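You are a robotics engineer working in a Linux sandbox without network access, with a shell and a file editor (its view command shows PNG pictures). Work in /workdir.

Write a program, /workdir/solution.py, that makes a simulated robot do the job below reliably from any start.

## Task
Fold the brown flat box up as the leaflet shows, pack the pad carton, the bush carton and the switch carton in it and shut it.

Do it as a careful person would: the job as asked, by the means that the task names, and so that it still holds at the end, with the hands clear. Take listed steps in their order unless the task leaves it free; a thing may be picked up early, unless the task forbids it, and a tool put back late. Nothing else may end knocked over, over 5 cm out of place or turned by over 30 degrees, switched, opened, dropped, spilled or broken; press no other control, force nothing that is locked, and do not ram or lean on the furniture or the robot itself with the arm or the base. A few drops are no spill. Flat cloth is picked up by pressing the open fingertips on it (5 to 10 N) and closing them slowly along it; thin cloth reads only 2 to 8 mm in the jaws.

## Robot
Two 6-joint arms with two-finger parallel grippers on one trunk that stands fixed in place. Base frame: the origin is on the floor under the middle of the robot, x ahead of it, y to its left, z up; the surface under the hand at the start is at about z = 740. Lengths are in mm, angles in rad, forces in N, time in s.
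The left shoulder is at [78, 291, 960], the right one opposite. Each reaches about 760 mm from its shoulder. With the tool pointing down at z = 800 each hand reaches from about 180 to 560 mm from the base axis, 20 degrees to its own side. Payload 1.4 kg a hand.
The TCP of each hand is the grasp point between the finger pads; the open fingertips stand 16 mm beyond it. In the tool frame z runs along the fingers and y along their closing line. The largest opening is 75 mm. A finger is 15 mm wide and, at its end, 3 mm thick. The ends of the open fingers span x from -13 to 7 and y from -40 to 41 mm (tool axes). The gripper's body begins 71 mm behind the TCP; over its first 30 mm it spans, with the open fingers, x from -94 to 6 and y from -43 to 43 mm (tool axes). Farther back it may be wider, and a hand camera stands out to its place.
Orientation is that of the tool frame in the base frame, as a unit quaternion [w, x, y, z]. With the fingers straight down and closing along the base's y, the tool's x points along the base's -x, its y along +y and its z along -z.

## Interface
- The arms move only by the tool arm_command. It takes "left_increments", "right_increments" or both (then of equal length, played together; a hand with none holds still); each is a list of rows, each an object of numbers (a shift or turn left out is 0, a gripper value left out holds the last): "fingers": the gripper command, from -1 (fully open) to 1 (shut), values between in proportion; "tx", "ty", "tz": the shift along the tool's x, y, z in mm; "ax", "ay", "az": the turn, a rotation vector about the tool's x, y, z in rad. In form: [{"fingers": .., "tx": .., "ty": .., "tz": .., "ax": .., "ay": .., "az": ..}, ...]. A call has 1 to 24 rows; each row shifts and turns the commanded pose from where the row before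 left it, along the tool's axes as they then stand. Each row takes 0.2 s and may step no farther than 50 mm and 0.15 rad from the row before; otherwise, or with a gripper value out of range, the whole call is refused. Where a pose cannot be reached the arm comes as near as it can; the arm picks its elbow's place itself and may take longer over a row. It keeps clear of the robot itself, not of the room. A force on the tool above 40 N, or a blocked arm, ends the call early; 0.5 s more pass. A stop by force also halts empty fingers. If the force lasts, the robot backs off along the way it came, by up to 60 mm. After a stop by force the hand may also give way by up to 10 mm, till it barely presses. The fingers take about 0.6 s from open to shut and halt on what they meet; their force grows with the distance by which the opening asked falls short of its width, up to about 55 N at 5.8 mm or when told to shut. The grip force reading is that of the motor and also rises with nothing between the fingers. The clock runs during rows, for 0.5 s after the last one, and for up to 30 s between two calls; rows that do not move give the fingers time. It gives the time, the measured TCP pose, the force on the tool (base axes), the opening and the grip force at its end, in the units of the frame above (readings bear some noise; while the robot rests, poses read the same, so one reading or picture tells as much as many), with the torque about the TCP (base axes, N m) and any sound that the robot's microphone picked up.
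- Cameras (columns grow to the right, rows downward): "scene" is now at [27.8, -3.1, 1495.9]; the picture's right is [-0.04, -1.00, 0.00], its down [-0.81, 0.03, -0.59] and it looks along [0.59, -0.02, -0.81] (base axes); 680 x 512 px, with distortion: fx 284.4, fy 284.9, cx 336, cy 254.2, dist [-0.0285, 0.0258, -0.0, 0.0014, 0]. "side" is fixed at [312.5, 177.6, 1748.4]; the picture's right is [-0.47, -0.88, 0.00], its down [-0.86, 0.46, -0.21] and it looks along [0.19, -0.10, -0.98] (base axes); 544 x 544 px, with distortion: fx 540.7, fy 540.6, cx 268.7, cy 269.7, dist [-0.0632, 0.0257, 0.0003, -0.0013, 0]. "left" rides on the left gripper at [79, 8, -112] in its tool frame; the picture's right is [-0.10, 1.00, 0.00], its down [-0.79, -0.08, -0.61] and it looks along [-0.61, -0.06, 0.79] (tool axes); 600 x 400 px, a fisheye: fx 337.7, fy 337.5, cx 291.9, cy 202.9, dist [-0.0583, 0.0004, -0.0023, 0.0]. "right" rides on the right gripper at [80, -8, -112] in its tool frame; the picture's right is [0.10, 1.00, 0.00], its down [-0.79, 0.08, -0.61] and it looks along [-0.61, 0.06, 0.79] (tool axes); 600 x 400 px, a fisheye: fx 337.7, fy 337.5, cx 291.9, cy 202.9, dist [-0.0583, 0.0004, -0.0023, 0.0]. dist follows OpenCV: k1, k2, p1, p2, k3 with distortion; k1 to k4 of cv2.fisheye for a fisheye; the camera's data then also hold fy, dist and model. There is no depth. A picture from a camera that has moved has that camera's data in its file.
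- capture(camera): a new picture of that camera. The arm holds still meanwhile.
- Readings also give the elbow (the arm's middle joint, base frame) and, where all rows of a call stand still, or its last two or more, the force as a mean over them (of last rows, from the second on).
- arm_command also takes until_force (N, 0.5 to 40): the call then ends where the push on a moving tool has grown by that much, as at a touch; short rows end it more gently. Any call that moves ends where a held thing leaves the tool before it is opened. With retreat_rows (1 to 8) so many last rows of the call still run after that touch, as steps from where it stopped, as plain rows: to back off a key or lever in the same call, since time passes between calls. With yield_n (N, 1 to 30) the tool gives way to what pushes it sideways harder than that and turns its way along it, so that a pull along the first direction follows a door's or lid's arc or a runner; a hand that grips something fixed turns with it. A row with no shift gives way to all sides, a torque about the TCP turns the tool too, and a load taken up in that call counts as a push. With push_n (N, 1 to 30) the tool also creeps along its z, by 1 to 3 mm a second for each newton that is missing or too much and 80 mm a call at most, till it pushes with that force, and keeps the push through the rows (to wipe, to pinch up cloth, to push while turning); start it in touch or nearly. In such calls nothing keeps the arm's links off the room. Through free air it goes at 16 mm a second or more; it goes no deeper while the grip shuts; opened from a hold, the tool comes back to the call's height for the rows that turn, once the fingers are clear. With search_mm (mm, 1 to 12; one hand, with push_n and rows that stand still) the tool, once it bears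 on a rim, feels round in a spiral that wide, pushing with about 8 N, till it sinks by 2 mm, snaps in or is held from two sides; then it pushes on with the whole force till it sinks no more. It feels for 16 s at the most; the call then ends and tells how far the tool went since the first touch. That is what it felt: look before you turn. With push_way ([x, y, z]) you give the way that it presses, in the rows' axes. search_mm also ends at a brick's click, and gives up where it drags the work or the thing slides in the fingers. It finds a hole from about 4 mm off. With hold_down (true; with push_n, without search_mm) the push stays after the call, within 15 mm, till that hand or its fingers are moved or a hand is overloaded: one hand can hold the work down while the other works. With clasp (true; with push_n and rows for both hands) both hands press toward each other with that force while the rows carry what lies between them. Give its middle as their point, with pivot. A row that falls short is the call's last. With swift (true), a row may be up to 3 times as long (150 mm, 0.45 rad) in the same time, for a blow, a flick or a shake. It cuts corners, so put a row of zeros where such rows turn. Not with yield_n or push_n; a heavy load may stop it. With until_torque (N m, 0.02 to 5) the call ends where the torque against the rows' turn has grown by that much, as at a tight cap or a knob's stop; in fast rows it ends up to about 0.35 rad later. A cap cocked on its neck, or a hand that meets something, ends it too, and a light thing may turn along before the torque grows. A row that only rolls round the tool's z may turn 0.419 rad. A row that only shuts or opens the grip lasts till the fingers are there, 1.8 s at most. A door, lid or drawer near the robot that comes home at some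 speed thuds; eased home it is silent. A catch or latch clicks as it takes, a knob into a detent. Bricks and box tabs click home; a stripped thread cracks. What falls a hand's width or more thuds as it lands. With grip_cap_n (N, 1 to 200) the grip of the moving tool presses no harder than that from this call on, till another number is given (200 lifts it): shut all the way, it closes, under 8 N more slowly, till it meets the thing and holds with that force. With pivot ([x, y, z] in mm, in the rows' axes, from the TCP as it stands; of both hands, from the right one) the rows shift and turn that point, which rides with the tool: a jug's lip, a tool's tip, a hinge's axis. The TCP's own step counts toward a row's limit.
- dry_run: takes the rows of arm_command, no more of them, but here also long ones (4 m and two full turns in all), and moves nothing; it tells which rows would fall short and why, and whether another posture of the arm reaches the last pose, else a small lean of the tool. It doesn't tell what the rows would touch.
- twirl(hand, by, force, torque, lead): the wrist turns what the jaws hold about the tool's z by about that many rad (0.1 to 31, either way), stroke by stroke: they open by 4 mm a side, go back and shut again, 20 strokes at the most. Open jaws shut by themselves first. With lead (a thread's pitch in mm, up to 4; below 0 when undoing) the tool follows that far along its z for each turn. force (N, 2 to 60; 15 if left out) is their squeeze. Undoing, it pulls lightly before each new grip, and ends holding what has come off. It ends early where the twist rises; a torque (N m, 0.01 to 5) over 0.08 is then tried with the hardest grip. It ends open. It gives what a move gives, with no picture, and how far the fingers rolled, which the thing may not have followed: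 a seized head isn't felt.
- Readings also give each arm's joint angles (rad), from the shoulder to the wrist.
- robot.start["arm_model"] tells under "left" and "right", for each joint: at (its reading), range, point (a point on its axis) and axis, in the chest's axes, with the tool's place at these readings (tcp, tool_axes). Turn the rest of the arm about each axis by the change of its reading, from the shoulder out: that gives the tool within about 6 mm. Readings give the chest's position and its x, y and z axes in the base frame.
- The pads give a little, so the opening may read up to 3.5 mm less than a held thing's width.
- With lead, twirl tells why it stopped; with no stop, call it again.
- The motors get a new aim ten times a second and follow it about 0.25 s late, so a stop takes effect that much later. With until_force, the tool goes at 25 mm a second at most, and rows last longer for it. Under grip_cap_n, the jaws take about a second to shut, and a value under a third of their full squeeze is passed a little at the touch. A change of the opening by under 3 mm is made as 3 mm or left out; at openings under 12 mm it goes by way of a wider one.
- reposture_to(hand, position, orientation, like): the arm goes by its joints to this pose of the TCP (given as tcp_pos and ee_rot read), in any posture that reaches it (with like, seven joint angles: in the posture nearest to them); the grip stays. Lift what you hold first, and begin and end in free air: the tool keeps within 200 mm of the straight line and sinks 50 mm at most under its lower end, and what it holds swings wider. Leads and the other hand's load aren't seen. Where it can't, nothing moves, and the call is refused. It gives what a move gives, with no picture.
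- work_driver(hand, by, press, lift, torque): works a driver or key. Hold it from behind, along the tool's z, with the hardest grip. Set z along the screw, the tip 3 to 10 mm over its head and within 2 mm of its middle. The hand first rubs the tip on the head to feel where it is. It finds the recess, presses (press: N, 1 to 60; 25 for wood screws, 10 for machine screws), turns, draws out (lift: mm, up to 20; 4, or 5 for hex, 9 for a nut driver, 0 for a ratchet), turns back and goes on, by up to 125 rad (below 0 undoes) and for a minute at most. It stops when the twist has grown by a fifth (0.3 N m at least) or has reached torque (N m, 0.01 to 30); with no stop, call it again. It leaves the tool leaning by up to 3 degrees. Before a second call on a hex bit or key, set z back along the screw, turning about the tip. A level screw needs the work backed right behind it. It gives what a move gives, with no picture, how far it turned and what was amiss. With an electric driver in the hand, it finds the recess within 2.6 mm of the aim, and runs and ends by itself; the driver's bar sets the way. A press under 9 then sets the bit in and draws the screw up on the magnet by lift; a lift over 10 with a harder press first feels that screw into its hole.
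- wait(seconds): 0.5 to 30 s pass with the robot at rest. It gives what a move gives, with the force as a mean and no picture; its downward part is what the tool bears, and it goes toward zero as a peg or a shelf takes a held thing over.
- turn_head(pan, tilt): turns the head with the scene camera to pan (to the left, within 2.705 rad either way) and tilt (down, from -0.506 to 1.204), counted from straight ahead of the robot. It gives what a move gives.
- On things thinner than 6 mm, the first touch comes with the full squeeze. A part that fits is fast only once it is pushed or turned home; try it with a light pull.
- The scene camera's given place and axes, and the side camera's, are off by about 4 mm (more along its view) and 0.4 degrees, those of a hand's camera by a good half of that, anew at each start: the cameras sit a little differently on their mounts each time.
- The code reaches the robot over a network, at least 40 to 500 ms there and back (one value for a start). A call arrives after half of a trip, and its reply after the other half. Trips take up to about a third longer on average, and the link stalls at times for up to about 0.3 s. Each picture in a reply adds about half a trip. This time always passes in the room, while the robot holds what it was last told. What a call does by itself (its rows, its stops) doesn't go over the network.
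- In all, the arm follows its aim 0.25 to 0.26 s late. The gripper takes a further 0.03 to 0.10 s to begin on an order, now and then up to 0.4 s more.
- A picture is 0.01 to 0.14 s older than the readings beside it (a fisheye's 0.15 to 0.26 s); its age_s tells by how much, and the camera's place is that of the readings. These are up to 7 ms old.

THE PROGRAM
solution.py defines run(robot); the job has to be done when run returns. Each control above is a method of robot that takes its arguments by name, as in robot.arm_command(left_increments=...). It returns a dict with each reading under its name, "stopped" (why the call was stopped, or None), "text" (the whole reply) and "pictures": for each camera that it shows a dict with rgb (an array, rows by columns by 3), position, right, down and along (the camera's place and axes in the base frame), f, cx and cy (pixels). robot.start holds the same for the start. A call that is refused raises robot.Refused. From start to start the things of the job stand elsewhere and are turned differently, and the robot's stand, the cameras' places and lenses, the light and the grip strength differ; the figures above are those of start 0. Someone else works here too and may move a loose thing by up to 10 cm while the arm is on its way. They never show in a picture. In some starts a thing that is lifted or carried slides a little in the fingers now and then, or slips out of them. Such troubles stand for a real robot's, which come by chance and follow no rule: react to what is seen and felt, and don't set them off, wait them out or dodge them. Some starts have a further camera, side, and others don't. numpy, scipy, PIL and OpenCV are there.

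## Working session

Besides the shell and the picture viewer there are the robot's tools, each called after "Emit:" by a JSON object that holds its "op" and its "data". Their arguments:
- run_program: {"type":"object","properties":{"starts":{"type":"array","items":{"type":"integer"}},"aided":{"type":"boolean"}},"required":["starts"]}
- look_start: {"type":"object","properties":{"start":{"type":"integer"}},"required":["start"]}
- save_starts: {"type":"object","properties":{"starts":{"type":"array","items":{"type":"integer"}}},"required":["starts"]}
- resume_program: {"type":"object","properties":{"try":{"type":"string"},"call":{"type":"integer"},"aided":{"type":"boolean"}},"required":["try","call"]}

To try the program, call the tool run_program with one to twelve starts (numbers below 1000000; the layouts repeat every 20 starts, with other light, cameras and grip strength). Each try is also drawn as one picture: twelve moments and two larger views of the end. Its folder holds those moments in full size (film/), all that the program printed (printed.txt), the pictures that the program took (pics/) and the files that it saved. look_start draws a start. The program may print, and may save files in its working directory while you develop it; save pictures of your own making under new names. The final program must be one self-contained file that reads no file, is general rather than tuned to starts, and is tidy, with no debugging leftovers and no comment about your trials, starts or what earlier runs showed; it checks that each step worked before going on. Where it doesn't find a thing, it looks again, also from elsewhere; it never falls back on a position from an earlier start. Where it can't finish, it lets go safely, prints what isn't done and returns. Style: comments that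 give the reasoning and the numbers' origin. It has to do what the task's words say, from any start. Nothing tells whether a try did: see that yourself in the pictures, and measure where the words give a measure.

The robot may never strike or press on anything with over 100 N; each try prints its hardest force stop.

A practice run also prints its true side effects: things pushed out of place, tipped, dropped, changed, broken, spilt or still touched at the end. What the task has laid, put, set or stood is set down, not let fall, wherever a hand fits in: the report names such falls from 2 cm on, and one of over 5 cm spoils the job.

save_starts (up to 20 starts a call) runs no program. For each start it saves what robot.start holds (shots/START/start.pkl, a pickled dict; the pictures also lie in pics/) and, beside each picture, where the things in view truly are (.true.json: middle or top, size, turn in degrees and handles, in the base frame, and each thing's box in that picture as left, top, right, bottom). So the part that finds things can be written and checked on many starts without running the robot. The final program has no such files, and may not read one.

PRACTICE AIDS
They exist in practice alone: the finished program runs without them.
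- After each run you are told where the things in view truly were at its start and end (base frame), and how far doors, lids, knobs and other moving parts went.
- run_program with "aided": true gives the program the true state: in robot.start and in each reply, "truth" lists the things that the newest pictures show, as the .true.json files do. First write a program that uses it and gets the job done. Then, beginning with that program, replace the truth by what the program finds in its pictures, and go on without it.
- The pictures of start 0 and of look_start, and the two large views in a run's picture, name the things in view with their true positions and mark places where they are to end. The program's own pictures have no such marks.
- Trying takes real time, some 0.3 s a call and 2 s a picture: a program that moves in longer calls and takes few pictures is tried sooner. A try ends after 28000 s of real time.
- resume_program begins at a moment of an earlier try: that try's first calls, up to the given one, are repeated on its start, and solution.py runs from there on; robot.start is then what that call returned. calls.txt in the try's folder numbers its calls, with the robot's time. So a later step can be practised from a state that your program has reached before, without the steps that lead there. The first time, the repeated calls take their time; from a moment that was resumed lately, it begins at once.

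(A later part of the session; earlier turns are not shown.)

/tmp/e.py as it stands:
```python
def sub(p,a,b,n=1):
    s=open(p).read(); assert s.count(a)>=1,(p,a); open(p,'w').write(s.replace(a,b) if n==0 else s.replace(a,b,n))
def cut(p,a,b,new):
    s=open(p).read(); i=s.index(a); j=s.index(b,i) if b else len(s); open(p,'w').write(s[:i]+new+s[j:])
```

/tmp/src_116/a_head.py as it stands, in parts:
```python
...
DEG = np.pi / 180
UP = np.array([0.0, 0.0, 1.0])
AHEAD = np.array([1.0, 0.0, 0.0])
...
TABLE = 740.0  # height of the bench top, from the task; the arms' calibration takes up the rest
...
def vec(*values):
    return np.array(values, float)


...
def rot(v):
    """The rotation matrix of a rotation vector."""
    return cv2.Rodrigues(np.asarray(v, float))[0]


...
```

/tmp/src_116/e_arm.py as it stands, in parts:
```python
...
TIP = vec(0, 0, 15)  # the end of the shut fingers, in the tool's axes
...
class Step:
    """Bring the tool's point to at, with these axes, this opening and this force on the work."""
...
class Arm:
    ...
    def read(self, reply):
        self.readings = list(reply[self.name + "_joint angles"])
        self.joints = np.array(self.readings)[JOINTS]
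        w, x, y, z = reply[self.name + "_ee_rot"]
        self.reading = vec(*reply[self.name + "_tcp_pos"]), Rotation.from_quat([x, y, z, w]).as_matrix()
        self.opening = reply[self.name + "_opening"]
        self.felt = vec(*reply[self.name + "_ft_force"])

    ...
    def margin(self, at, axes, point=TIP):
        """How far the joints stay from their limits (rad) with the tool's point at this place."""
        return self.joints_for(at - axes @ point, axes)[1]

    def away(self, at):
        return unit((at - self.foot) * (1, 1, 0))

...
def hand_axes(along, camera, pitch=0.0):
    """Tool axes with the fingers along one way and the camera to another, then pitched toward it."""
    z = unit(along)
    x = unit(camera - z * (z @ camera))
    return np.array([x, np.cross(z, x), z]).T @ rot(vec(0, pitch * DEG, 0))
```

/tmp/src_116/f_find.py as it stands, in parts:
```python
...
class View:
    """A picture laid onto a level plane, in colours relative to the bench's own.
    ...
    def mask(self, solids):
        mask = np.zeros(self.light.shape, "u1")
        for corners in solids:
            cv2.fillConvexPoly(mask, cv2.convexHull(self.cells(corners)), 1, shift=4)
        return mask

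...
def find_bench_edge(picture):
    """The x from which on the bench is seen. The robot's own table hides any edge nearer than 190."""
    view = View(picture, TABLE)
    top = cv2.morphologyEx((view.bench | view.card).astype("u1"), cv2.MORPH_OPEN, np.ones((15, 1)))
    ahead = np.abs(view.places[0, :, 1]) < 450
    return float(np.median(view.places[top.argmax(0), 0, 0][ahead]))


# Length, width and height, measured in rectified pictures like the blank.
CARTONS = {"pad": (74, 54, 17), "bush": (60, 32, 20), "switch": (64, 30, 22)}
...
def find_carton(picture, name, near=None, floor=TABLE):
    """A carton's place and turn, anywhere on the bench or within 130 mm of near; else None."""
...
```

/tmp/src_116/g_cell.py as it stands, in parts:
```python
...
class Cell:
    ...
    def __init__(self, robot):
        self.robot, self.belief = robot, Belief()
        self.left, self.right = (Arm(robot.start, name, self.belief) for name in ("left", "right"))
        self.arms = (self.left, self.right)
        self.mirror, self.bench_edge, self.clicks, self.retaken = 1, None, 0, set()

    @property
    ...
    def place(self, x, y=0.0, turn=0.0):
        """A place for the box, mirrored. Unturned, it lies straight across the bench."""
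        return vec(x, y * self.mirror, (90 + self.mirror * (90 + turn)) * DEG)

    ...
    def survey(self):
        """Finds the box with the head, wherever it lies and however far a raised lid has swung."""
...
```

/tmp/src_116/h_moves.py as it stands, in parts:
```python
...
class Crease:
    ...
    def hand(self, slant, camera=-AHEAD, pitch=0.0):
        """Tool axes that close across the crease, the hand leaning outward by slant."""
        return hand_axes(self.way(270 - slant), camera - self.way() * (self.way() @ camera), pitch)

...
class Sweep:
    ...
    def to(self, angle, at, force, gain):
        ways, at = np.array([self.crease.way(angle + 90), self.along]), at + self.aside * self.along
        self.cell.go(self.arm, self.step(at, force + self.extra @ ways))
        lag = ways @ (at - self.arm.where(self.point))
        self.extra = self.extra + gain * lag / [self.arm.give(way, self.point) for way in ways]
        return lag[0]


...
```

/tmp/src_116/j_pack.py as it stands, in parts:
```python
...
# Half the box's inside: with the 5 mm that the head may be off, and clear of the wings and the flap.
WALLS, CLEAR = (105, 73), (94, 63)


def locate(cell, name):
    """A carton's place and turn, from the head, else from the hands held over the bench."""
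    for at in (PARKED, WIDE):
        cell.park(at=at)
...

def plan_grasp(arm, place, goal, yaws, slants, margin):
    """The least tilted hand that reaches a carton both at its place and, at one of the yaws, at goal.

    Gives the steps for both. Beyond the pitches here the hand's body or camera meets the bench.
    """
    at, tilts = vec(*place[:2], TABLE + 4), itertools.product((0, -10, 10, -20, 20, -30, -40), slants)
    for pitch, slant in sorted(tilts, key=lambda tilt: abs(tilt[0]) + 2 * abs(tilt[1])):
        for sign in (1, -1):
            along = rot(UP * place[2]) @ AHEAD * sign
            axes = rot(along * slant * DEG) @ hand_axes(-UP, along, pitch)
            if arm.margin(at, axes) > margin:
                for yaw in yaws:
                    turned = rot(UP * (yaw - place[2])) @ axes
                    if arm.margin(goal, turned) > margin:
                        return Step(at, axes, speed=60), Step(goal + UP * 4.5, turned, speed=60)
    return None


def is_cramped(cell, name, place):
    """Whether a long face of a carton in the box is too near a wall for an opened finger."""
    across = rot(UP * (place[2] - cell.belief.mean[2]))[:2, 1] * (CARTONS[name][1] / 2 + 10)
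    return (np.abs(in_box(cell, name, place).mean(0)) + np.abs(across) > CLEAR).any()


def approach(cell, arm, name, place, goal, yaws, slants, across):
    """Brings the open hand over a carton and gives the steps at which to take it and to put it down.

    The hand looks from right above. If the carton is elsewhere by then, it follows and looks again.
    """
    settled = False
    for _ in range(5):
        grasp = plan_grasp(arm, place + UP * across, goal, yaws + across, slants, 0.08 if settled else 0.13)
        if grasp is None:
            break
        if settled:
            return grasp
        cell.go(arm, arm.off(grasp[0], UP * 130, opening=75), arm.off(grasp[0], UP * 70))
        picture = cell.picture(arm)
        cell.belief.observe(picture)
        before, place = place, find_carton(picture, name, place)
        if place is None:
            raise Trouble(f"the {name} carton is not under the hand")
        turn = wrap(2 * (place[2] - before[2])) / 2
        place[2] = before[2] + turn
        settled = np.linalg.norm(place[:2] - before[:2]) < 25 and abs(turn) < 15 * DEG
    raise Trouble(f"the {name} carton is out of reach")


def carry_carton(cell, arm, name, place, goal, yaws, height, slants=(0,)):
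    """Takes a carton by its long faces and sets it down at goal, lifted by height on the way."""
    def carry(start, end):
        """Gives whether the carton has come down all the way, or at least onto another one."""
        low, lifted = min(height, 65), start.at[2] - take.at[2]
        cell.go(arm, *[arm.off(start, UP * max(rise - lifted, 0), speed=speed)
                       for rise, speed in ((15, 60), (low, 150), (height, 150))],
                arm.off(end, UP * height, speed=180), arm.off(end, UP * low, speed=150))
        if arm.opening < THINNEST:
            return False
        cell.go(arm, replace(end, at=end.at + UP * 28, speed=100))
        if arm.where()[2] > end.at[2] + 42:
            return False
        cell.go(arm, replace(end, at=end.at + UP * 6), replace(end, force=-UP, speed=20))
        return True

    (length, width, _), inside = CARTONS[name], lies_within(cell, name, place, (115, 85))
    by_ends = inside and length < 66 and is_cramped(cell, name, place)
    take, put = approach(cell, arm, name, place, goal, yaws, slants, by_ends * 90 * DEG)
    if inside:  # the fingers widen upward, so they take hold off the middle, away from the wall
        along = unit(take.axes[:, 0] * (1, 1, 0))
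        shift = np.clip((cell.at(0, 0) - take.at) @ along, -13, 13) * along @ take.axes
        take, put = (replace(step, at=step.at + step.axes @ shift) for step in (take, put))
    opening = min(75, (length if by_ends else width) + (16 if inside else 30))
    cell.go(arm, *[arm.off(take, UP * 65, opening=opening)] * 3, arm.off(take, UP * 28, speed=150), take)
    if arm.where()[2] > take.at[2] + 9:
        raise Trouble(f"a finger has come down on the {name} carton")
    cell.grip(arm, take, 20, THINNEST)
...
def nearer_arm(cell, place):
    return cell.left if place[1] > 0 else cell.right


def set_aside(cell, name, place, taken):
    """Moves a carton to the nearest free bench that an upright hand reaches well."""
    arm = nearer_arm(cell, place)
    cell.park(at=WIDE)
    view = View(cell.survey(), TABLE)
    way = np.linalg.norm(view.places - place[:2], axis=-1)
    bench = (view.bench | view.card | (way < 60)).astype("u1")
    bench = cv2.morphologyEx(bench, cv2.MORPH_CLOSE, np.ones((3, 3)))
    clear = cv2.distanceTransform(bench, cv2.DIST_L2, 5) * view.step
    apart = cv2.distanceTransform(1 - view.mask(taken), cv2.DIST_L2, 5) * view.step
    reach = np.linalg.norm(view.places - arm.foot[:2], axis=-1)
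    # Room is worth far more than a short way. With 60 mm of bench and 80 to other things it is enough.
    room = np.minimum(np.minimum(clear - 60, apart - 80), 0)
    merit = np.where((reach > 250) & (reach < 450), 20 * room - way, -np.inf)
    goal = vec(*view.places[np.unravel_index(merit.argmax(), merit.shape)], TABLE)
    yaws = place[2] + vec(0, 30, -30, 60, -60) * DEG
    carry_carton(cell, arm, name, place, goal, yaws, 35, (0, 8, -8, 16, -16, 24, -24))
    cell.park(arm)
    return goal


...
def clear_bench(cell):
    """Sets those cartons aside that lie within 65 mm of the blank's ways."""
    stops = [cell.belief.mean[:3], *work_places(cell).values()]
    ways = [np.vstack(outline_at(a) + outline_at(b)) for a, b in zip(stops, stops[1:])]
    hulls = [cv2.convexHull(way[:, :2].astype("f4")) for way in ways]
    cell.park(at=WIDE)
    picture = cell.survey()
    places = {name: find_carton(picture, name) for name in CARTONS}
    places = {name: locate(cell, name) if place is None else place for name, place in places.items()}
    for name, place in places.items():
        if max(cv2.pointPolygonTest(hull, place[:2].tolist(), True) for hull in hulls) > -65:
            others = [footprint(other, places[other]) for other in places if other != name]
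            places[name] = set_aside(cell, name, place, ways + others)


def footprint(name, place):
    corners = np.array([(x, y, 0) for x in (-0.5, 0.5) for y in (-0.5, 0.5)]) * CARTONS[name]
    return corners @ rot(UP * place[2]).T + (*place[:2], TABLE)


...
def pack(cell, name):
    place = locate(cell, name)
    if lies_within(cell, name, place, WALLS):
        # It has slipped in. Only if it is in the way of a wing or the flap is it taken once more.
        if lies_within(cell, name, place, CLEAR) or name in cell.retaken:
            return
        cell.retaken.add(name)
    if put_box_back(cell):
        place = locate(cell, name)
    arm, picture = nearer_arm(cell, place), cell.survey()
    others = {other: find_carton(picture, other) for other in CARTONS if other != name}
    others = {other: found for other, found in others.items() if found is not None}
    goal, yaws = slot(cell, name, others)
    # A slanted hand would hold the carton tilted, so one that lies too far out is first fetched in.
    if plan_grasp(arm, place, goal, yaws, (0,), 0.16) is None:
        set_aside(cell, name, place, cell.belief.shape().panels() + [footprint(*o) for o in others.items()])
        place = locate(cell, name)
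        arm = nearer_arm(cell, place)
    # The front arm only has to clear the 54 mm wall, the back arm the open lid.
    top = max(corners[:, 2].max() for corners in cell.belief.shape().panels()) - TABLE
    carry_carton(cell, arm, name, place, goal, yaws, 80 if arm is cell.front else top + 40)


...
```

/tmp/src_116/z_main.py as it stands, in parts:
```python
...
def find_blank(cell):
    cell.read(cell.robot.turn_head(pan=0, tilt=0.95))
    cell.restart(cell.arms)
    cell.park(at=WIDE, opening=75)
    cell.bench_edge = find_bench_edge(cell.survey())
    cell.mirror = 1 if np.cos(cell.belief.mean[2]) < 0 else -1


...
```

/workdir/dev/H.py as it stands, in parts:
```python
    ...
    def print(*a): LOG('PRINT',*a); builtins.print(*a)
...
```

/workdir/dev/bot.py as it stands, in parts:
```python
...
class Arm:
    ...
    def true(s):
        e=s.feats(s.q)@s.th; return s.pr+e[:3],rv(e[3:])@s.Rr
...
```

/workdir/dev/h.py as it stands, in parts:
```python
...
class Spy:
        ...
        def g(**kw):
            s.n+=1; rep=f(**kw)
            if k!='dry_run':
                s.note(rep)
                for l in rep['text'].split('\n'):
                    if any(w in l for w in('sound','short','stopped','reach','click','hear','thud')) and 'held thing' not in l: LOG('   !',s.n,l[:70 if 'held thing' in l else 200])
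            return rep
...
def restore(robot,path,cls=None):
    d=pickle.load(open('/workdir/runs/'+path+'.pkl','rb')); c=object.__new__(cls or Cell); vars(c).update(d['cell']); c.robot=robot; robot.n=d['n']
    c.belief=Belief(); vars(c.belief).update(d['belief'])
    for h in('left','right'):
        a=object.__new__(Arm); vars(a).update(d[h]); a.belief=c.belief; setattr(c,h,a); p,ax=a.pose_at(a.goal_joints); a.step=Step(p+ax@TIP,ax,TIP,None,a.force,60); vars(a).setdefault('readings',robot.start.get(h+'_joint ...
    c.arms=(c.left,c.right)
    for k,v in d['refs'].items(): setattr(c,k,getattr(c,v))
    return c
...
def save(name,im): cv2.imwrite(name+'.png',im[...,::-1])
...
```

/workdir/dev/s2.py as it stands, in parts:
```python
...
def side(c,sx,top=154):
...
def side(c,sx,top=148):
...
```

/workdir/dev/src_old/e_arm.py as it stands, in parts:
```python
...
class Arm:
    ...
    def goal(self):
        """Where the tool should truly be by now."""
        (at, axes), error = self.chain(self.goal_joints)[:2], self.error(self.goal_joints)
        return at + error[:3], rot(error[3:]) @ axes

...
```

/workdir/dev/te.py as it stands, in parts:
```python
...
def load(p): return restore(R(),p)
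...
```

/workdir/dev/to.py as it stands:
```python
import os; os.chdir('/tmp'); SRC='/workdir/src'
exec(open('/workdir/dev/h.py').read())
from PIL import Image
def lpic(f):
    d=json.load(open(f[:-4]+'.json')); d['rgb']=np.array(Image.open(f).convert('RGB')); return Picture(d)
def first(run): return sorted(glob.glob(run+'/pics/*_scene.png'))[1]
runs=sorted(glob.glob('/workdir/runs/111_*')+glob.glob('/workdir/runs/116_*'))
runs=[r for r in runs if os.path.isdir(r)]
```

```bash
cd /workdir; cat /tmp/e.py; cat > /tmp/ed1.py <<'E'
exec(open('/tmp/e.py').read())
sub('src/f_find.py','''# Length, width and height, measured''','''def find_leaflet(picture):
    """The outline of the bench behind the standing leaflet's foot: the largest white patch ahead."""
    view = View(picture, TABLE, (300.0, -520.0), (160, 260))
    _, labels, sizes, _ = cv2.connectedComponentsWithStats((view.light > 1.15).astype("u1"))
    patch = view.places[labels == 1 + sizes[1:, cv2.CC_STAT_AREA].argmax()]
    return cv2.convexHull(patch.astype("f4"))[:, 0]


# Length, width and height, measured''')
E
python3 /tmp/ed1.py; cat > /tmp/t3.py <<'E'
exec(open('/workdir/dev/to.py').read())
al=[r for r in sorted(glob.glob('/workdir/runs/*_start*')) if os.path.isdir(r)]
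seen={}
for r in al:
    s=int(r.split('start')[-1]); n=int(os.path.basename(r).split('_')[0])
    if n>=95 and os.path.exists(r+'/calls.txt') and 'turn_head' in open(r+'/calls.txt').readline() and len(glob.glob(r+'/pics/*_scene.png'))>2: seen[s]=r
for s,r in sorted(seen.items(),key=lambda i:(i[0]%20,i[0])):
    p=lpic(first(r)); o=''
    for corner,shape in (((300.0,-520.0),(160,260)),((60.0,-720.0),(220,360))):
        v=View(p,TABLE,corner,shape)
        _, labels, sizes, cen = cv2.connectedComponentsWithStats((v.light > 1.15).astype("u1"))
        k=1+sizes[1:,4].argmax(); patch=v.places[labels==k]; h=cv2.convexHull(patch.astype('f4'))
        q=cv2.approxPolyDP(h,25,True)[:,0]; q=q[np.argsort(q[:,0])][:2]; q=q[np.argsort(q[:,1])]
        o+=' %s area %d 2nd %d L%.2f |'%(q.astype(int).tolist(),sizes[k,4],np.sort(sizes[1:,4])[-2],np.percentile(v.light[labels==k],50))
    print(s,o)
E
python3 /tmp/t3.py
```

```text
def sub(p,a,b,n=1):
    s=open(p).read(); assert s.count(a)>=1,(p,a); open(p,'w').write(s.replace(a,b) if n==0 else s.replace(a,b,n))
def cut(p,a,b,new):
    s=open(p).read(); i=s.index(a); j=s.index(b,i) if b else len(s); open(p,'w').write(s[:i]+new+s[j:])
0  [[664, -96], [736, 316]] area 4386 2nd 241 L1.33 | [[220, -720], [220, -624]] area 4514 2nd 2783 L1.30 |
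1000  [[688, 4], [724, 304]] area 2295 2nd 1489 L1.23 | [[228, -720], [252, -636]] area 4024 2nd 2352 L1.24 |
1020  [[668, -100], [740, 312]] area 4268 2nd 249 L1.41 | [[232, -720], [236, -628]] area 4224 2nd 4215 L1.31 |
1  [[708, -100], [692, 320]] area 4008 2nd 197 L1.26 | [[172, -720], [168, -588]] area 6452 2nd 3970 L1.25 |
21  [[712, -100], [692, 316]] area 4223 2nd 220 L1.30 | [[188, -720], [172, -684]] area 6404 2nd 2868 L1.21 |
1001  [[704, -108], [688, 308]] area 4355 2nd 224 L1.38 | [[188, -720], [176, -588]] area 6202 2nd 4310 L1.34 |
2  [[580, -132], [620, 280]] area 6864 2nd 924 L1.35 | [[60, -720], [64, -448]] area 7168 2nd 6837 L1.27 |
22  [[592, -136], [624, 284]] area 7089 2nd 777 L1.40 | [[60, -720], [60, -468]] area 7222 2nd 7101 L1.31 |
1002  [[592, -140], [628, 276]] area 6681 2nd 775 L1.32 | [[592, -140], [628, 280]] area 6704 2nd 5548 L1.32 |
3  [[616, -192], [644, 228]] area 6304 2nd 232 L1.31 | [[612, -192], [644, 228]] area 6435 2nd 830 L1.33 |
1003  [[612, -200], [632, 220]] area 6686 2nd 237 L1.32 | [[612, -200], [632, 220]] area 6817 2nd 917 L1.34 |
4  [[640, -404], [628, -352]] area 3293 2nd 1223 L1.24 | [[640, -404], [572, 16]] area 4918 2nd 846 L1.25 |
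1004  [[624, -400], [588, 12]] area 6548 2nd 68 L1.33 | [[624, -400], [588, 12]] area 6646 2nd 1703 L1.35 |
5  [[632, -340], [636, 80]] area 6433 2nd 255 L1.33 | [[628, -348], [632, 80]] area 6538 2nd 1312 L1.35 |
25  [[644, -340], [636, 84]] area 6010 2nd 237 L1.30 | [[640, -336], [636, 84]] area 6145 2nd 785 L1.32 |
1005  [[628, -324], [640, 92]] area 6005 2nd 233 L1.28 | [[628, -324], [636, 92]] area 6322 2nd 877 L1.30 |
6  [[548, -244], [572, 180]] area 7583 2nd 225 L1.27 | [[548, -244], [572, 180]] area 7689 2nd 717 L1.28 |
1006  [[544, -256], [564, 164]] area 7567 2nd 223 L1.28 | [[544, -256], [564, 164]] area 7765 2nd 745 L1.30 |
1026  [[540, -252], [572, 168]] area 7443 2nd 213 L1.27 | [[540, -252], [572, 168]] area 7594 2nd 652 L1.28 |
7  [[620, -48], [628, 368]] area 6556 2nd 448 L1.32 | [[620, -48], [628, 368]] area 6556 2nd 4556 L1.32 |
27  [[632, -48], [640, 368]] area 6328 2nd 269 L1.31 | [[632, -48], [636, 368]] area 6362 2nd 4221 L1.32 |
1007  [[632, -52], [636, 368]] area 6272 2nd 231 L1.34 | [[632, -52], [636, 368]] area 6305 2nd 3965 L1.35 |
8  [[696, -376], [628, 28]] area 5162 2nd 240 L1.34 | [[696, -380], [628, 28]] area 5267 2nd 436 L1.36 |
28  [[716, -380], [640, 32]] area 4753 2nd 263 L1.33 | [[716, -380], [640, 32]] area 4780 2nd 1146 L1.34 |
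1008  [[692, -220], [656, 32]] area 2694 2nd 1093 L1.22 | [[708, -276], [652, 32]] area 3155 2nd 1151 L1.24 |
9  [[576, -188], [636, 224]] area 6156 2nd 261 L1.27 | [[204, -720], [164, -584]] area 6081 2nd 6076 L1.27 |
1009  [[576, -192], [640, 224]] area 6711 2nd 224 L1.26 | [[576, -192], [640, 220]] area 6527 2nd 5814 L1.24 |
10  [[696, -216], [696, 28]] area 1260 2nd 1230 L1.25 | [[232, -720], [232, -684]] area 1810 2nd 1287 L1.24 |
1010  [[708, -332], [716, 96]] area 3827 2nd 220 L1.27 | [[708, -332], [716, 96]] area 3876 2nd 1728 L1.28 |
11  [[684, -244], [592, 160]] area 5257 2nd 236 L1.25 | [[684, -244], [588, 160]] area 5402 2nd 4150 L1.27 |
31  [[696, -236], [584, 168]] area 5858 2nd 234 L1.33 | [[696, -236], [584, 172]] area 5920 2nd 4382 L1.34 |
1011  [[700, -236], [600, 176]] area 4746 2nd 319 L1.26 | [[700, -236], [600, 176]] area 5154 2nd 4153 L1.27 |
12  [[724, -128], [720, 288]] area 3640 2nd 217 L1.28 | [[724, -128], [720, 288]] area 3738 2nd 1687 L1.29 |
1012  [[724, -128], [728, 292]] area 3817 2nd 236 L1.35 | [[724, -128], [728, 292]] area 3858 2nd 2048 L1.36 |
13  [[676, -248], [564, 156]] area 6214 2nd 249 L1.32 | [[676, -248], [564, 156]] area 6302 2nd 2692 L1.33 |
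33  [[680, -244], [568, 160]] area 6070 2nd 213 L1.33 | [[680, -244], [568, 160]] area 6089 2nd 2292 L1.34 |
1013  [[688, -252], [580, 156]] area 5797 2nd 234 L1.29 | [[688, -252], [576, 152]] area 5921 2nd 1596 L1.31 |
14  [[684, -280], [660, 140]] area 4737 2nd 217 L1.24 | [[684, -280], [660, 140]] area 4878 2nd 1703 L1.26 |
1014  [[688, -176], [680, 16]] area 1140 2nd 839 L1.19 | [[688, -180], [664, 132]] area 2073 2nd 1194 L1.21 |
15  [[636, -32], [620, 388]] area 6112 2nd 775 L1.25 | [[636, -32], [620, 388]] area 6025 2nd 5575 L1.25 |
35  [[632, -32], [620, 384]] area 6535 2nd 845 L1.29 | [[632, -32], [620, 384]] area 6507 2nd 5803 L1.29 |
1015  [[636, -40], [628, 384]] area 6168 2nd 683 L1.32 | [[636, -40], [628, 384]] area 6145 2nd 5420 L1.32 |
16  [[572, -100], [640, 312]] area 6975 2nd 246 L1.36 | [[572, -100], [640, 316]] area 7024 2nd 3897 L1.37 |
36  [[580, -100], [656, 320]] area 6216 2nd 233 L1.19 | [[576, -100], [648, 316]] area 6316 2nd 3916 L1.20 |
1016  [[564, -88], [636, 320]] area 6498 2nd 225 L1.27 | [[564, -88], [636, 320]] area 6498 2nd 4360 L1.27 |
37  [[576, -180], [560, 240]] area 7354 2nd 247 L1.31 | [[576, -180], [556, 240]] area 7519 2nd 1162 L1.33 |
1017  [[576, -188], [556, 236]] area 7245 2nd 230 L1.33 | [[576, -188], [556, 236]] area 7361 2nd 721 L1.34 |
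38  [[724, -336], [652, 80]] area 4547 2nd 234 L1.30 | [[724, -336], [648, 80]] area 4649 2nd 468 L1.31 |
1018  [[696, -220], [628, 80]] area 3276 2nd 1124 L1.24 | [[696, -220], [628, 80]] area 3380 2nd 1162 L1.25 |
19  [[588, -88], [572, 328]] area 6470 2nd 872 L1.27 | [[588, -88], [568, 324]] area 6583 2nd 2323 L1.28 |
39  [[588, -92], [572, 332]] area 7470 2nd 1082 L1.37 | [[588, -92], [572, 332]] area 7459 2nd 5763 L1.37 |
1019  [[584, -88], [568, 332]] area 6923 2nd 804 L1.26 | [[584, -88], [568, 332]] area 6994 2nd 5980 L1.26 |
```

```bash
cd /workdir; cat >> dev/to.py <<'E'
al=[r for r in sorted(glob.glob('/workdir/runs/*_start*')) if os.path.isdir(r)]
seen={}
for r in al:
    s=int(r.split('start')[-1]); n=int(os.path.basename(r).split('_')[0])
    if n>=95 and os.path.exists(r+'/calls.txt') and 'turn_head' in open(r+'/calls.txt').readline() and len(glob.glob(r+'/pics/*_scene.png'))>2: seen[s]=r
E
cat > /tmp/t4.py <<'E'
exec(open('/workdir/dev/to.py').read())
tiles=[]
for s in (1000,4,1008,10,1014,1018,36,1002):
    p=lpic(first(seen[s])); v=View(p,TABLE,(300.0,-520.0),(160,260))
    im=cv2.applyColorMap((np.clip((v.light-0.8)/0.6,0,1)*255).astype('u1'),cv2.COLORMAP_JET)[...,::-1]
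    tiles.append(cv2.resize(im[::-1,::-1],None,fx=2,fy=2,interpolation=cv2.INTER_NEAREST))
save('/tmp/o1',np.vstack([np.hstack(tiles[i:i+2]) for i in range(0,8,2)]))
E
python3 /tmp/t4.py
```

```text
(no output)
```

View /tmp/o1.png

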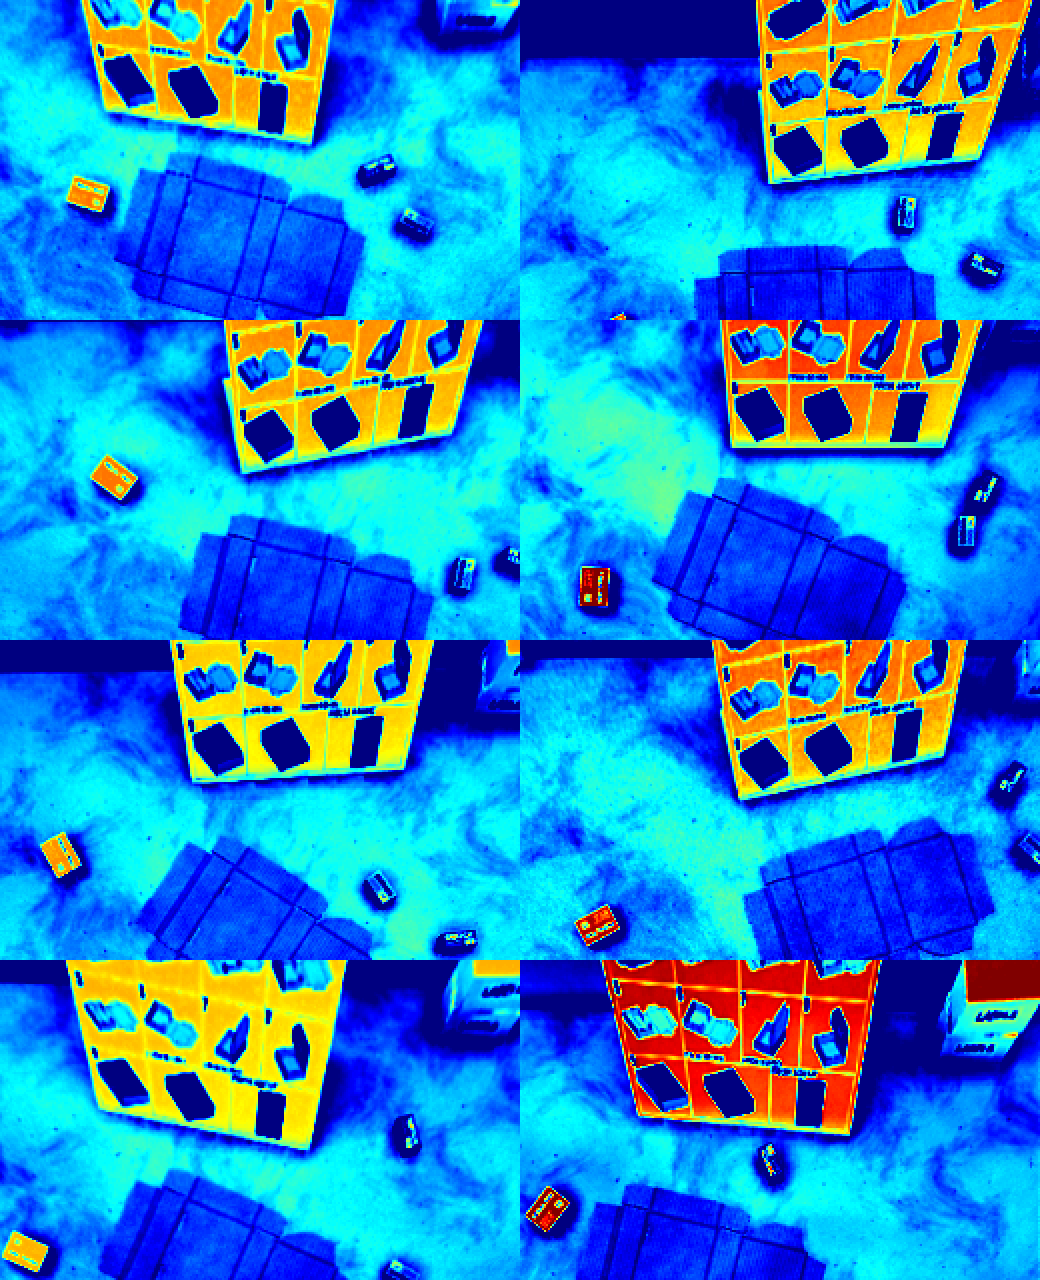

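```bash
cd /workdir; cat > /tmp/ed2.py <<'E'
exec(open('/tmp/e.py').read())
cut('src/f_find.py','def find_leaflet','# Length, width and height, measured','''def find_leaflet(picture):
    """The outline of the bench behind the standing leaflet's foot: the largest white patch ahead."""
    view = View(picture, TABLE, (300.0, -520.0), (160, 260))
    # The bench is mottled up to 1.1, the paper is lighter than 1.16. Its ruled lines are bridged.
    white = cv2.morphologyEx((view.light > 1.13).astype("u1"), cv2.MORPH_CLOSE, np.ones((3, 3)))
    labels = cv2.connectedComponents(white)[1]
    patch = view.places[labels == np.bincount(labels[labels > 0], minlength=1).argmax()]
    return cv2.convexHull(patch.astype("f4"))[:, 0]


''')
E
python3 /tmp/ed2.py; cat > /tmp/t3.py <<'E'
exec(open('/workdir/dev/to.py').read())
for s,r in sorted(seen.items(),key=lambda i:(i[0]%20,i[0])):
    p=lpic(first(r)); h=find_leaflet(p)
    q=cv2.approxPolyDP(h,25,True)[:,0]; n=len(q); q=q[np.argsort(q[:,0])][:2]; q=q[np.argsort(q[:,1])]
    w=np.linalg.norm(q[0]-q[1])
    if abs(w-420)>12 or n!=4: print(s,n,q.astype(int).tolist(),round(w))
print(len(seen))
E
python3 /tmp/t3.py
```

```text
1000 4 [[656, -100], [720, 300]] 405
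1008 4 [[708, -276], [652, 32]] 313
52
```

```bash
cd /workdir; cat > /tmp/t3.py <<'E'
exec(open('/workdir/dev/to.py').read())
V={s:View(lpic(first(r)), TABLE, (300.0, -520.0), (160, 260)) for s,r in seen.items()}
for th in (1.10,1.11,1.12,1.13,1.15):
  for k in (3,5):
    o=''
    for s,view in V.items():
        white = cv2.morphologyEx((view.light > th).astype("u1"), cv2.MORPH_CLOSE, np.ones((k, k)))
        labels = cv2.connectedComponents(white)[1]
        h=cv2.convexHull(view.places[labels == np.bincount(labels[labels > 0], minlength=1).argmax()].astype('f4'))
        q=cv2.approxPolyDP(h,25,True)[:,0]; n=len(q); q=q[np.argsort(q[:,0])][:2]; q=q[np.argsort(q[:,1])]
        w=np.linalg.norm(q[0]-q[1])
        if abs(w-420)>16 or n!=4: o+=' %d:%d/%d'%(s,n,w)
    print(th,k,o)
E
python3 /tmp/t3.py
```

```text
1.1 3 
1.1 5 
1.11 3 
1.11 5 
1.12 3  1008:4/308
1.12 5 
1.13 3  1008:4/313
1.13 5 
1.15 3  1000:4/302 1008:4/307 1010:5/396
1.15 5  1010:5/396
```

```bash
cd /workdir; cat > /tmp/ed3.py <<'E'
exec(open('/tmp/e.py').read())
sub('src/f_find.py','(view.light > 1.13).astype("u1"), cv2.MORPH_CLOSE, np.ones((3, 3))','(view.light > 1.12).astype("u1"), cv2.MORPH_CLOSE, np.ones((5, 5))')
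P='src/j_pack.py'
sub(P,'''WALLS, CLEAR = (105, 73), (94, 63)
''','''WALLS, CLEAR = (105, 73), (94, 63)
# The hand's outer corners in the tool's axes: the fingers round a carton, the body and the camera.
HAND = np.array([(x, side * y, z) for side in (1, -1) for x, y, z in (
    (0, 26, 16), (-94, 43, -71), (-45, 43, -71), (6, 43, -71), (55, 30, -95), (100, 30, -95))], float)
LEAFLET_LEAN = 30 * DEG  # from how much wider its top looks than its foot
''')
cut(P,'def plan_grasp','def is_cramped','''def nears_leaflet(cell, at, axes):
    """Whether the hand comes within 12 mm of the leaflet when its fingers' ends are at this place."""
    corners = at + (HAND - TIP) @ axes.T
    corners -= np.outer(corners[:, 2] - TABLE, AHEAD) * np.tan(LEAFLET_LEAN)
    return any(cv2.pointPolygonTest(cell.leaflet, corner[:2].tolist(), True) > -12 for corner in corners)


def plan_grasp(cell, arm, place, goal, yaws, holds, margin):
    """The best hand that reaches a carton both at its place and, at one of the yaws, at goal.

    A hold is a turn (0 for the long faces, 90 for the ends) and a slant to the side. Best is a hand
    clear of the leaflet, then one at the long faces, then the least tilted. Gives the steps for both
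    places, and the turn. Beyond the pitches here the hand's body or camera meets the bench.
    """
    at, hands = vec(*place[:2], TABLE + 4), []
    for pitch, (turn, slant), sign in itertools.product((0, -10, 10, -20, 20, -30, -40), holds, (1, -1)):
        along = rot(UP * (place[2] + turn * DEG)) @ AHEAD * sign
        axes = rot(along * slant * DEG) @ hand_axes(-UP, along, pitch)
        hands.append((nears_leaflet(cell, at, axes), turn, abs(pitch) + 2 * abs(slant), axes))
    for _, turn, _, axes in sorted(hands, key=lambda hand: hand[:3]):
        if arm.margin(at, axes) > margin:
            for yaw in yaws:
                turned = rot(UP * (yaw - place[2])) @ axes
                if arm.margin(goal, turned) > margin:
                    return Step(at, axes, speed=60), Step(goal + UP * 4.5, turned, speed=60), turn
    return None


''')
sub(P,'''def approach(cell, arm, name, place, goal, yaws, slants, across):
    """Brings the open hand over a carton and gives the steps at which to take it and to put it down.
''','''def approach(cell, arm, name, place, goal, yaws, holds):
    """Brings the open hand over a carton and gives the grasp with which to take it and put it down.
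''')
sub(P,'plan_grasp(arm, place + UP * across, goal, yaws + across, slants, 0.08 if settled else 0.13)','plan_grasp(cell, arm, place, goal, yaws, holds, 0.08 if settled else 0.13)')
sub(P,'"""Takes a carton by its long faces and sets it down','"""Takes a carton and sets it down')
sub(P,'''    by_ends = inside and length < 66 and is_cramped(cell, name, place)
    take, put = approach(cell, arm, name, place, goal, yaws, slants, by_ends * 90 * DEG)
''','''    # Only the short cartons go endwise between the open fingers, and only if the hand hardly slants.
    holds = [(90, slant) for slant in slants if length < 66 and abs(slant) < 10]
    if not (holds and inside and is_cramped(cell, name, place)):
        holds += [(0, slant) for slant in slants]
    take, put, by_ends = approach(cell, arm, name, place, goal, yaws, holds)
''')
sub(P,'''    apart = cv2.distanceTransform(1 - view.mask(taken), cv2.DIST_L2, 5) * view.step
''','''    leaflet = np.c_[cell.leaflet, np.full(len(cell.leaflet), TABLE)]
    apart = cv2.distanceTransform(1 - view.mask(taken + [leaflet]), cv2.DIST_L2, 5) * view.step
''')
sub(P,'''    # A slanted hand would hold the carton tilted, so one that lies too far out is first fetched in.
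    if plan_grasp(arm, place, goal, yaws, (0,), 0.16) is None:
''','''    # A slanted hand would hold the carton tilted, so one that lies awkwardly is first fetched in.
    grasp = plan_grasp(cell, arm, place, goal, yaws, [(0, 0)], 0.16)
    if grasp is None or nears_leaflet(cell, grasp[0].at, grasp[0].axes):
''')
sub('src/g_cell.py','''        self.mirror, self.bench_edge, self.clicks, self.retaken = 1, None, 0, set()
''','''        self.bench_edge = self.leaflet = None
        self.mirror, self.clicks, self.retaken = 1, 0, set()
''')
sub('src/z_main.py','''    cell.bench_edge = find_bench_edge(cell.survey())
''','''    picture = cell.survey()
    cell.bench_edge, cell.leaflet = find_bench_edge(picture), find_leaflet(picture)
''')
E
python3 /tmp/ed3.py; cat dev/mc.py | head -60; ls runs/106_start35/*.pkl | grep ck; ls -d runs/106*; for s in 2 3 5 13 15 19 4 6 8; do ls runs/*_start{$s,$((s+20))}/ck12.pkl 2>/dev/null | sort -V | tail -1; done
```

```text
# kinematic Monte Carlo: every step from real checkpoints with the box placed anywhere within tolerance
exec(open('/workdir/dev/te.py').read().split("if __name__")[0])
import collections,traceback
from multiprocessing import Pool
class Rob:
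    start={}; n=0; Refused=KeyError
def site():
    f=sys._getframe(2)
    while f.f_code.co_name in('go','move','mv','each','both','grip','park','<lambda>','to','squeeze','press','lead_end'): f=f.f_back
    return '%s:%d'%(f.f_code.co_name,f.f_lineno)
def mv(c,paths,tries=0,**k):
    s=site()
    for arm,steps in paths.items():
        for st in steps:
            pt=TIP if st.point is None else st.point
            j,m=arm.joints_for(st.at-st.axes@pt,st.axes); w=int(np.argmin(np.minimum(j-arm.limits[:,0],arm.limits[:,1]-j)))
            key=s+' '+'fb'[arm is c.back]; 
            if m<M.get(key,(9,))[0]: M[key]=(m,w)
            arm.plan(st)
            if st.opening is not None: arm.opening=max(st.opening,13)
        arm.joints=arm.goal_joints+FLEX*arm.lead; arm.reading=arm.chain(arm.joints)[:2]
Cell.move=mv
for n in('pause','restart','look','survey','inspect','picture'): setattr(Cell,n,lambda *a,**k:None)
Cell.sees_box=lambda *a:True
def jitter(c,s,t):
    a=rng.uniform(0,7); c.belief.mean[:3]+=np.r_[np.cos(a),np.sin(a),0]*s*rng.uniform(.5,1)+vec(0,0,rng.uniform(-t,t)*DEG)
def bring(c,goal): c.belief.mean[:3]=goal; jitter(c,11,3)
_carry=Handle.carry
def carry(h,goal): _carry(h,goal); jitter(h.cell,6,2.5)
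Handle.carry=carry
def touch_bench(c,arm,step,o): c.go(arm,step)
def one(a):
    global M,rng
    d,i,seed=a; rng=np.random.default_rng(seed); M={}
    c=restore(Rob(),'%s/ck%d'%(d,i)); vars(c).setdefault('retaken',set())
    for cr in CREASES:
        if c.belief.angle(cr) and abs(c.belief.angle(cr))>8: c.belief.expect(cr,c.belief.angle(cr)+rng.uniform(-4,4)*(i!=15 and i<9 or cr in('back','lid','flap')),3)
    if i>=9: jitter(c,15,5)
    what,work,check=next(itertools.islice(job(c),i,None)); err=None
    try: work()
    except Trouble as t: err='%s %s: %s'%(d,what,t)
    except Exception: err=traceback.format_exc()[-300:]
    return M,err
if __name__=='__main__':
    dirs=[os.path.basename(d) for d in glob.glob('/workdir/runs/'+sys.argv[1]+'_start*')]; steps=eval(sys.argv[2]); N=int(sys.argv[3])
    jobs=[(d,i,1000*k+i+37*n) for n,d in enumerate(dirs) for i in steps for k in range(N)]
    A=collections.defaultdict(list); errs=[]
    with Pool(int(os.environ.get('P',4))) as p:
        for M,e in p.imap_unordered(one,jobs):
            for k,v in M.items(): A[k].append(v)
            if e: errs.append(e)
    for k,v in sorted(A.items(),key=lambda kv:min(kv[1])):
        m=np.array([x[0] for x in v])
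        if m.min()<0.11: print('%-28s n%4d min %.2f p5 %.2f med %.2f joint %d'%(k,len(m),m.min(),np.percentile(m,5),np.median(m),min(v)[1]))
    print(len(errs),'errors of',len(jobs)); print('\n'.join(errs[:14]))
runs/106_start35/ck1.pkl
runs/106_start35/ck10.pkl
runs/106_start35/ck11.pkl
runs/106_start35/ck12.pkl
runs/106_start35/ck13.pkl
runs/106_start35/ck14.pkl
runs/106_start35/ck15.pkl
runs/106_start35/ck2.pkl
runs/106_start35/ck3.pkl
runs/106_start35/ck4.pkl
runs/106_start35/ck5.pkl
runs/106_start35/ck6.pkl
runs/106_start35/ck7.pkl
runs/106_start35/ck8.pkl
runs/106_start35/ck9.pkl
runs/106_start21
runs/106_start22
runs/106_start25
runs/106_start27
runs/106_start28
runs/106_start31
runs/106_start33
runs/106_start35
runs/106_start36
runs/106_start37
runs/106_start38
runs/106_start39
runs/106_start22/ck12.pkl
runs/103_start3/ck12.pkl
runs/106_start25/ck12.pkl
runs/114_start33/ck12.pkl
runs/106_start35/ck12.pkl
runs/106_start39/ck12.pkl
runs/103_start4/ck12.pkl
runs/103_start6/ck12.pkl
runs/106_start28/ck12.pkl
```

```bash
cd /workdir; cat > /tmp/t5.py <<'E'
exec(open('/workdir/dev/to.py').read())
from multiprocessing import Pool
import collections
class R: start={}; n=0
def one(s):
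    rng=np.random.default_rng(s)
    c=restore(R(),'106_start35/ck12'); r=seen[1000+s]; c.leaflet=real=find_leaflet(lpic(first(r)))
    T={t['name']:t for t in json.load(open(sorted(glob.glob(f'/workdir/shots/{s}/pics/*scene*.true.json'))[0]))['things']}
    out=collections.Counter(); notes=[]
    for name in CARTONS:
        t=T[name+' carton']; p0=vec(*t['centre'][:2],t['yaw']*DEG)
        if cv2.pointPolygonTest(real,p0[:2].tolist(),True)<-230: continue
        for k in range(25):
            a=rng.uniform(0,7); p=p0+(k>0)*vec(*vec(np.cos(a),np.sin(a))*rng.uniform(40,100),rng.uniform(-.4,.4))
            if max(cv2.pointPolygonTest(real,q[:2].tolist(),True) for q in footprint(name,p))>-12: continue
            arm=nearer_arm(c,p); goal=arm.foot*(1,1,0)+arm.away(vec(*p[:2],0))*400+UP*TABLE
            yaws=p[2]+vec(0,30,-30,60,-60)*DEG; sl=(0,8,-8,16,-16,24,-24)
            holds=[(90,x) for x in sl if name!='pad' and abs(x)<10]+[(0,x) for x in sl]
            c.leaflet=real+np.float32(2000); old=plan_grasp(c,arm,p,goal,yaws,[(0,x) for x in sl],0.13); c.leaflet=real
            new=plan_grasp(c,arm,p,goal,yaws,holds,0.13)
            f=lambda g:'none' if g is None else ('near' if nears_leaflet(c,g[0].at,g[0].axes) else 'ok')+('E' if g[2] else '')
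            key=f(old)+'>'+f(new); out[key]+=1
            if k==0 and key!='ok>ok' or 'near' in f(new) or 'none' in f(new):
                notes.append('%d %s k%d %s %s'%(s,name,k,(p/(1,1,DEG)).round(),key))
    return out,notes
with Pool(6) as P: res=P.map(one,range(20))
print(sum((r[0] for r in res),collections.Counter()))
print('\n'.join(n for r in res for n in r[1]))
E
time python3 /tmp/t5.py; nproc
```

```text
Counter({'ok>ok': 679, 'none>none': 6, 'near>ok': 3, 'near>okE': 1})
18 switch k1 [ 742. -400.  150.] none>none
18 switch k4 [ 753. -448.  168.] none>none
18 switch k5 [ 743. -439.  155.] none>none
18 switch k11 [ 719. -464.  153.] none>none
18 switch k19 [ 752. -425.  157.] none>none
18 switch k23 [ 691. -533.  157.] none>none
2
real	3m17.040s
user	5m7.620s
sys	0m0.234s
```

```bash
cd /workdir; cat > /tmp/t6.py <<'E'
exec(open('/workdir/dev/to.py').read())
class R: start={}; n=0
c=restore(R(),'106_start35/ck12'); r=seen[1015]; c.leaflet=real=find_leaflet(lpic(first(r)))
fs=sorted(glob.glob(r+'/pics/*_scene.png'))
for f in fs[6:12]+fs[-14::4]:
    pic=lpic(f); p=find_carton(pic,'bush'); print(f[-13:],None if p is None else (p/(1,1,DEG)).round())
    if p is None or p[0]<640: continue
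    arm=nearer_arm(c,p); goal=arm.foot*(1,1,0)+arm.away(vec(*p[:2],0))*400+UP*TABLE
    yaws=p[2]+vec(0,30,-30,60,-60)*DEG; sl=(0,8,-8,16,-16,24,-24)
    holds=[(90,x) for x in sl if abs(x)<10]+[(0,x) for x in sl]
    c.leaflet=real+np.float32(2000); old=plan_grasp(c,arm,p,goal,yaws,[(0,x) for x in sl],0.13); c.leaflet=real
    new=plan_grasp(c,arm,p,goal,yaws,holds,0.13)
    for g in old,new:
        cs=g[0].at+(HAND-TIP)@g[0].axes.T; cs-=np.outer(cs[:,2]-TABLE,AHEAD)*np.tan(LEAFLET_LEAN)
        print('    ',g[2],'x',g[0].axes[:,0].round(2).tolist(),'z',g[0].axes[:,2].round(2).tolist(),[round(-cv2.pointPolygonTest(real,q[:2].tolist(),True)) for q in cs])
E
time python3 /tmp/t6.py
```

```text
069_scene.png [ 602. -132.  112.]
071_scene.png [ 604. -134.  116.]
073_scene.png [ 604. -134.  116.]
090_scene.png [692. -98. 138.]
     0 x [-0.39, 0.71, -0.59] z [0.69, -0.2, -0.7] [37, 80, 48, 25, 57, 58, 73, 145, 115, 86, 82, 82]
     0 x [-0.39, 0.71, -0.59] z [0.69, -0.2, -0.7] [37, 80, 48, 25, 57, 58, 73, 145, 115, 86, 82, 82]
092_scene.png [690. -96. 138.]
     0 x [-0.51, 0.73, -0.46] z [0.61, -0.07, -0.79] [35, 89, 55, 30, 68, 78, 71, 151, 120, 94, 95, 101]
     0 x [-0.51, 0.73, -0.46] z [0.61, -0.07, -0.79] [35, 89, 55, 30, 68, 78, 71, 151, 120, 94, 95, 101]
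094_scene.png [690. -96. 138.]
     0 x [-0.51, 0.73, -0.46] z [0.61, -0.07, -0.79] [35, 89, 55, 30, 68, 78, 71, 151, 120, 94, 95, 101]
     0 x [-0.51, 0.73, -0.46] z [0.61, -0.07, -0.79] [35, 89, 55, 30, 68, 78, 71, 151, 120, 94, 95, 101]
566_scene.png [690. -96. 138.]
     0 x [-0.51, 0.73, -0.46] z [0.61, -0.07, -0.79] [35, 89, 55, 30, 68, 78, 71, 151, 120, 94, 95, 101]
     0 x [-0.51, 0.73, -0.46] z [0.61, -0.07, -0.79] [35, 89, 55, 30, 68, 78, 71, 151, 120, 94, 95, 101]
585_scene.png [690. -96. 138.]
     0 x [-0.51, 0.73, -0.46] z [0.61, -0.07, -0.79] [35, 89, 55, 30, 68, 78, 71, 151, 120, 94, 95, 101]
     0 x [-0.51, 0.73, -0.46] z [0.61, -0.07, -0.79] [35, 89, 55, 30, 68, 78, 71, 151, 120, 94, 95, 101]
603_scene.png [690. -96. 138.]
     0 x [-0.51, 0.73, -0.46] z [0.61, -0.07, -0.79] [35, 89, 55, 30, 68, 78, 71, 151, 120, 94, 95, 101]
     0 x [-0.51, 0.73, -0.46] z [0.61, -0.07, -0.79] [35, 89, 55, 30, 68, 78, 71, 151, 120, 94, 95, 101]
622_scene.png [690. -96. 138.]
     0 x [-0.51, 0.73, -0.46] z [0.61, -0.07, -0.79] [35, 89, 55, 30, 68, 78, 71, 151, 120, 94, 95, 101]
     0 x [-0.51, 0.73, -0.46] z [0.61, -0.07, -0.79] [35, 89, 55, 30, 68, 78, 71, 151, 120, 94, 95, 101]
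real	0m36.569s
user	0m34.086s
sys	0m0.126s
```

```bash
cd /workdir; ls runs/116_start1015/pics/*.png | tail -32 | xargs -n1 basename | tr '\n' ' '; ls runs/116_start1015; python3 - <<'E'
import glob,json,cv2,numpy as np
r='/workdir/runs/116_start1015/'
fs=sorted(glob.glob(r+'pics/*_right.png'))
for f in [x for x in fs if 72<int(x[-13:-10])<95]+fs[-6:]:
    d=json.load(open(f[:-4]+'.json')); print(f[-13:],d['position'],d['right'],d['along'])
ims=[cv2.imread(f) for f in fs[-2:]]
fl=[cv2.resize(cv2.imread(f),(600,450)) for f in sorted(glob.glob(r+'film/*.png'))[6:12]]
cv2.imwrite('/tmp/o1.png',np.vstack([np.hstack(ims),np.hstack(fl[:2]),np.hstack(fl[2:4]),np.hstack(fl[4:6])]))
E
```

```text
515_left.png 523_scene.png 525_scene.png 526_scene.png 528_scene.png 531_right.png 539_scene.png 544_scene.png 545_scene.png 547_scene.png 550_right.png 558_scene.png 563_scene.png 564_scene.png 566_scene.png 569_right.png 577_scene.png 582_scene.png 583_scene.png 585_scene.png 589_right.png 595_scene.png 600_scene.png 601_scene.png 603_scene.png 607_right.png 614_scene.png 619_scene.png 620_scene.png 622_scene.png 626_right.png 633_scene.png calls.txt
film
film.png
pics
printed.txt
solution.py
078_right.png [614.9, -218.3, 938.0] [-0.8394, -0.5011, -0.2104] [-0.1756, 0.6165, -0.7676]
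082_right.png [650.4, -156.6, 948.3] [-0.6242, -0.6373, -0.4519] [0.1063, 0.5037, -0.8573]
531_right.png [576.0, -2.9, 854.5] [0.6383, 0.6414, 0.4256] [0.7502, -0.6422, -0.1575]
550_right.png [575.9, -3.6, 855.5] [0.6393, 0.6416, 0.4239] [0.7493, -0.6434, -0.1564]
569_right.png [578.5, -2.4, 854.8] [0.6403, 0.6392, 0.4261] [0.7475, -0.6461, -0.1539]
589_right.png [575.2, -4.2, 854.1] [0.6407, 0.6401, 0.424] [0.7482, -0.6446, -0.1576]
607_right.png [667.0, -158.1, 952.0] [-0.5695, -0.6901, -0.4465] [0.0816, 0.4931, -0.8661]
626_right.png [665.4, -158.2, 952.3] [-0.5737, -0.6876, -0.4451] [0.084, 0.4911, -0.8671]
```

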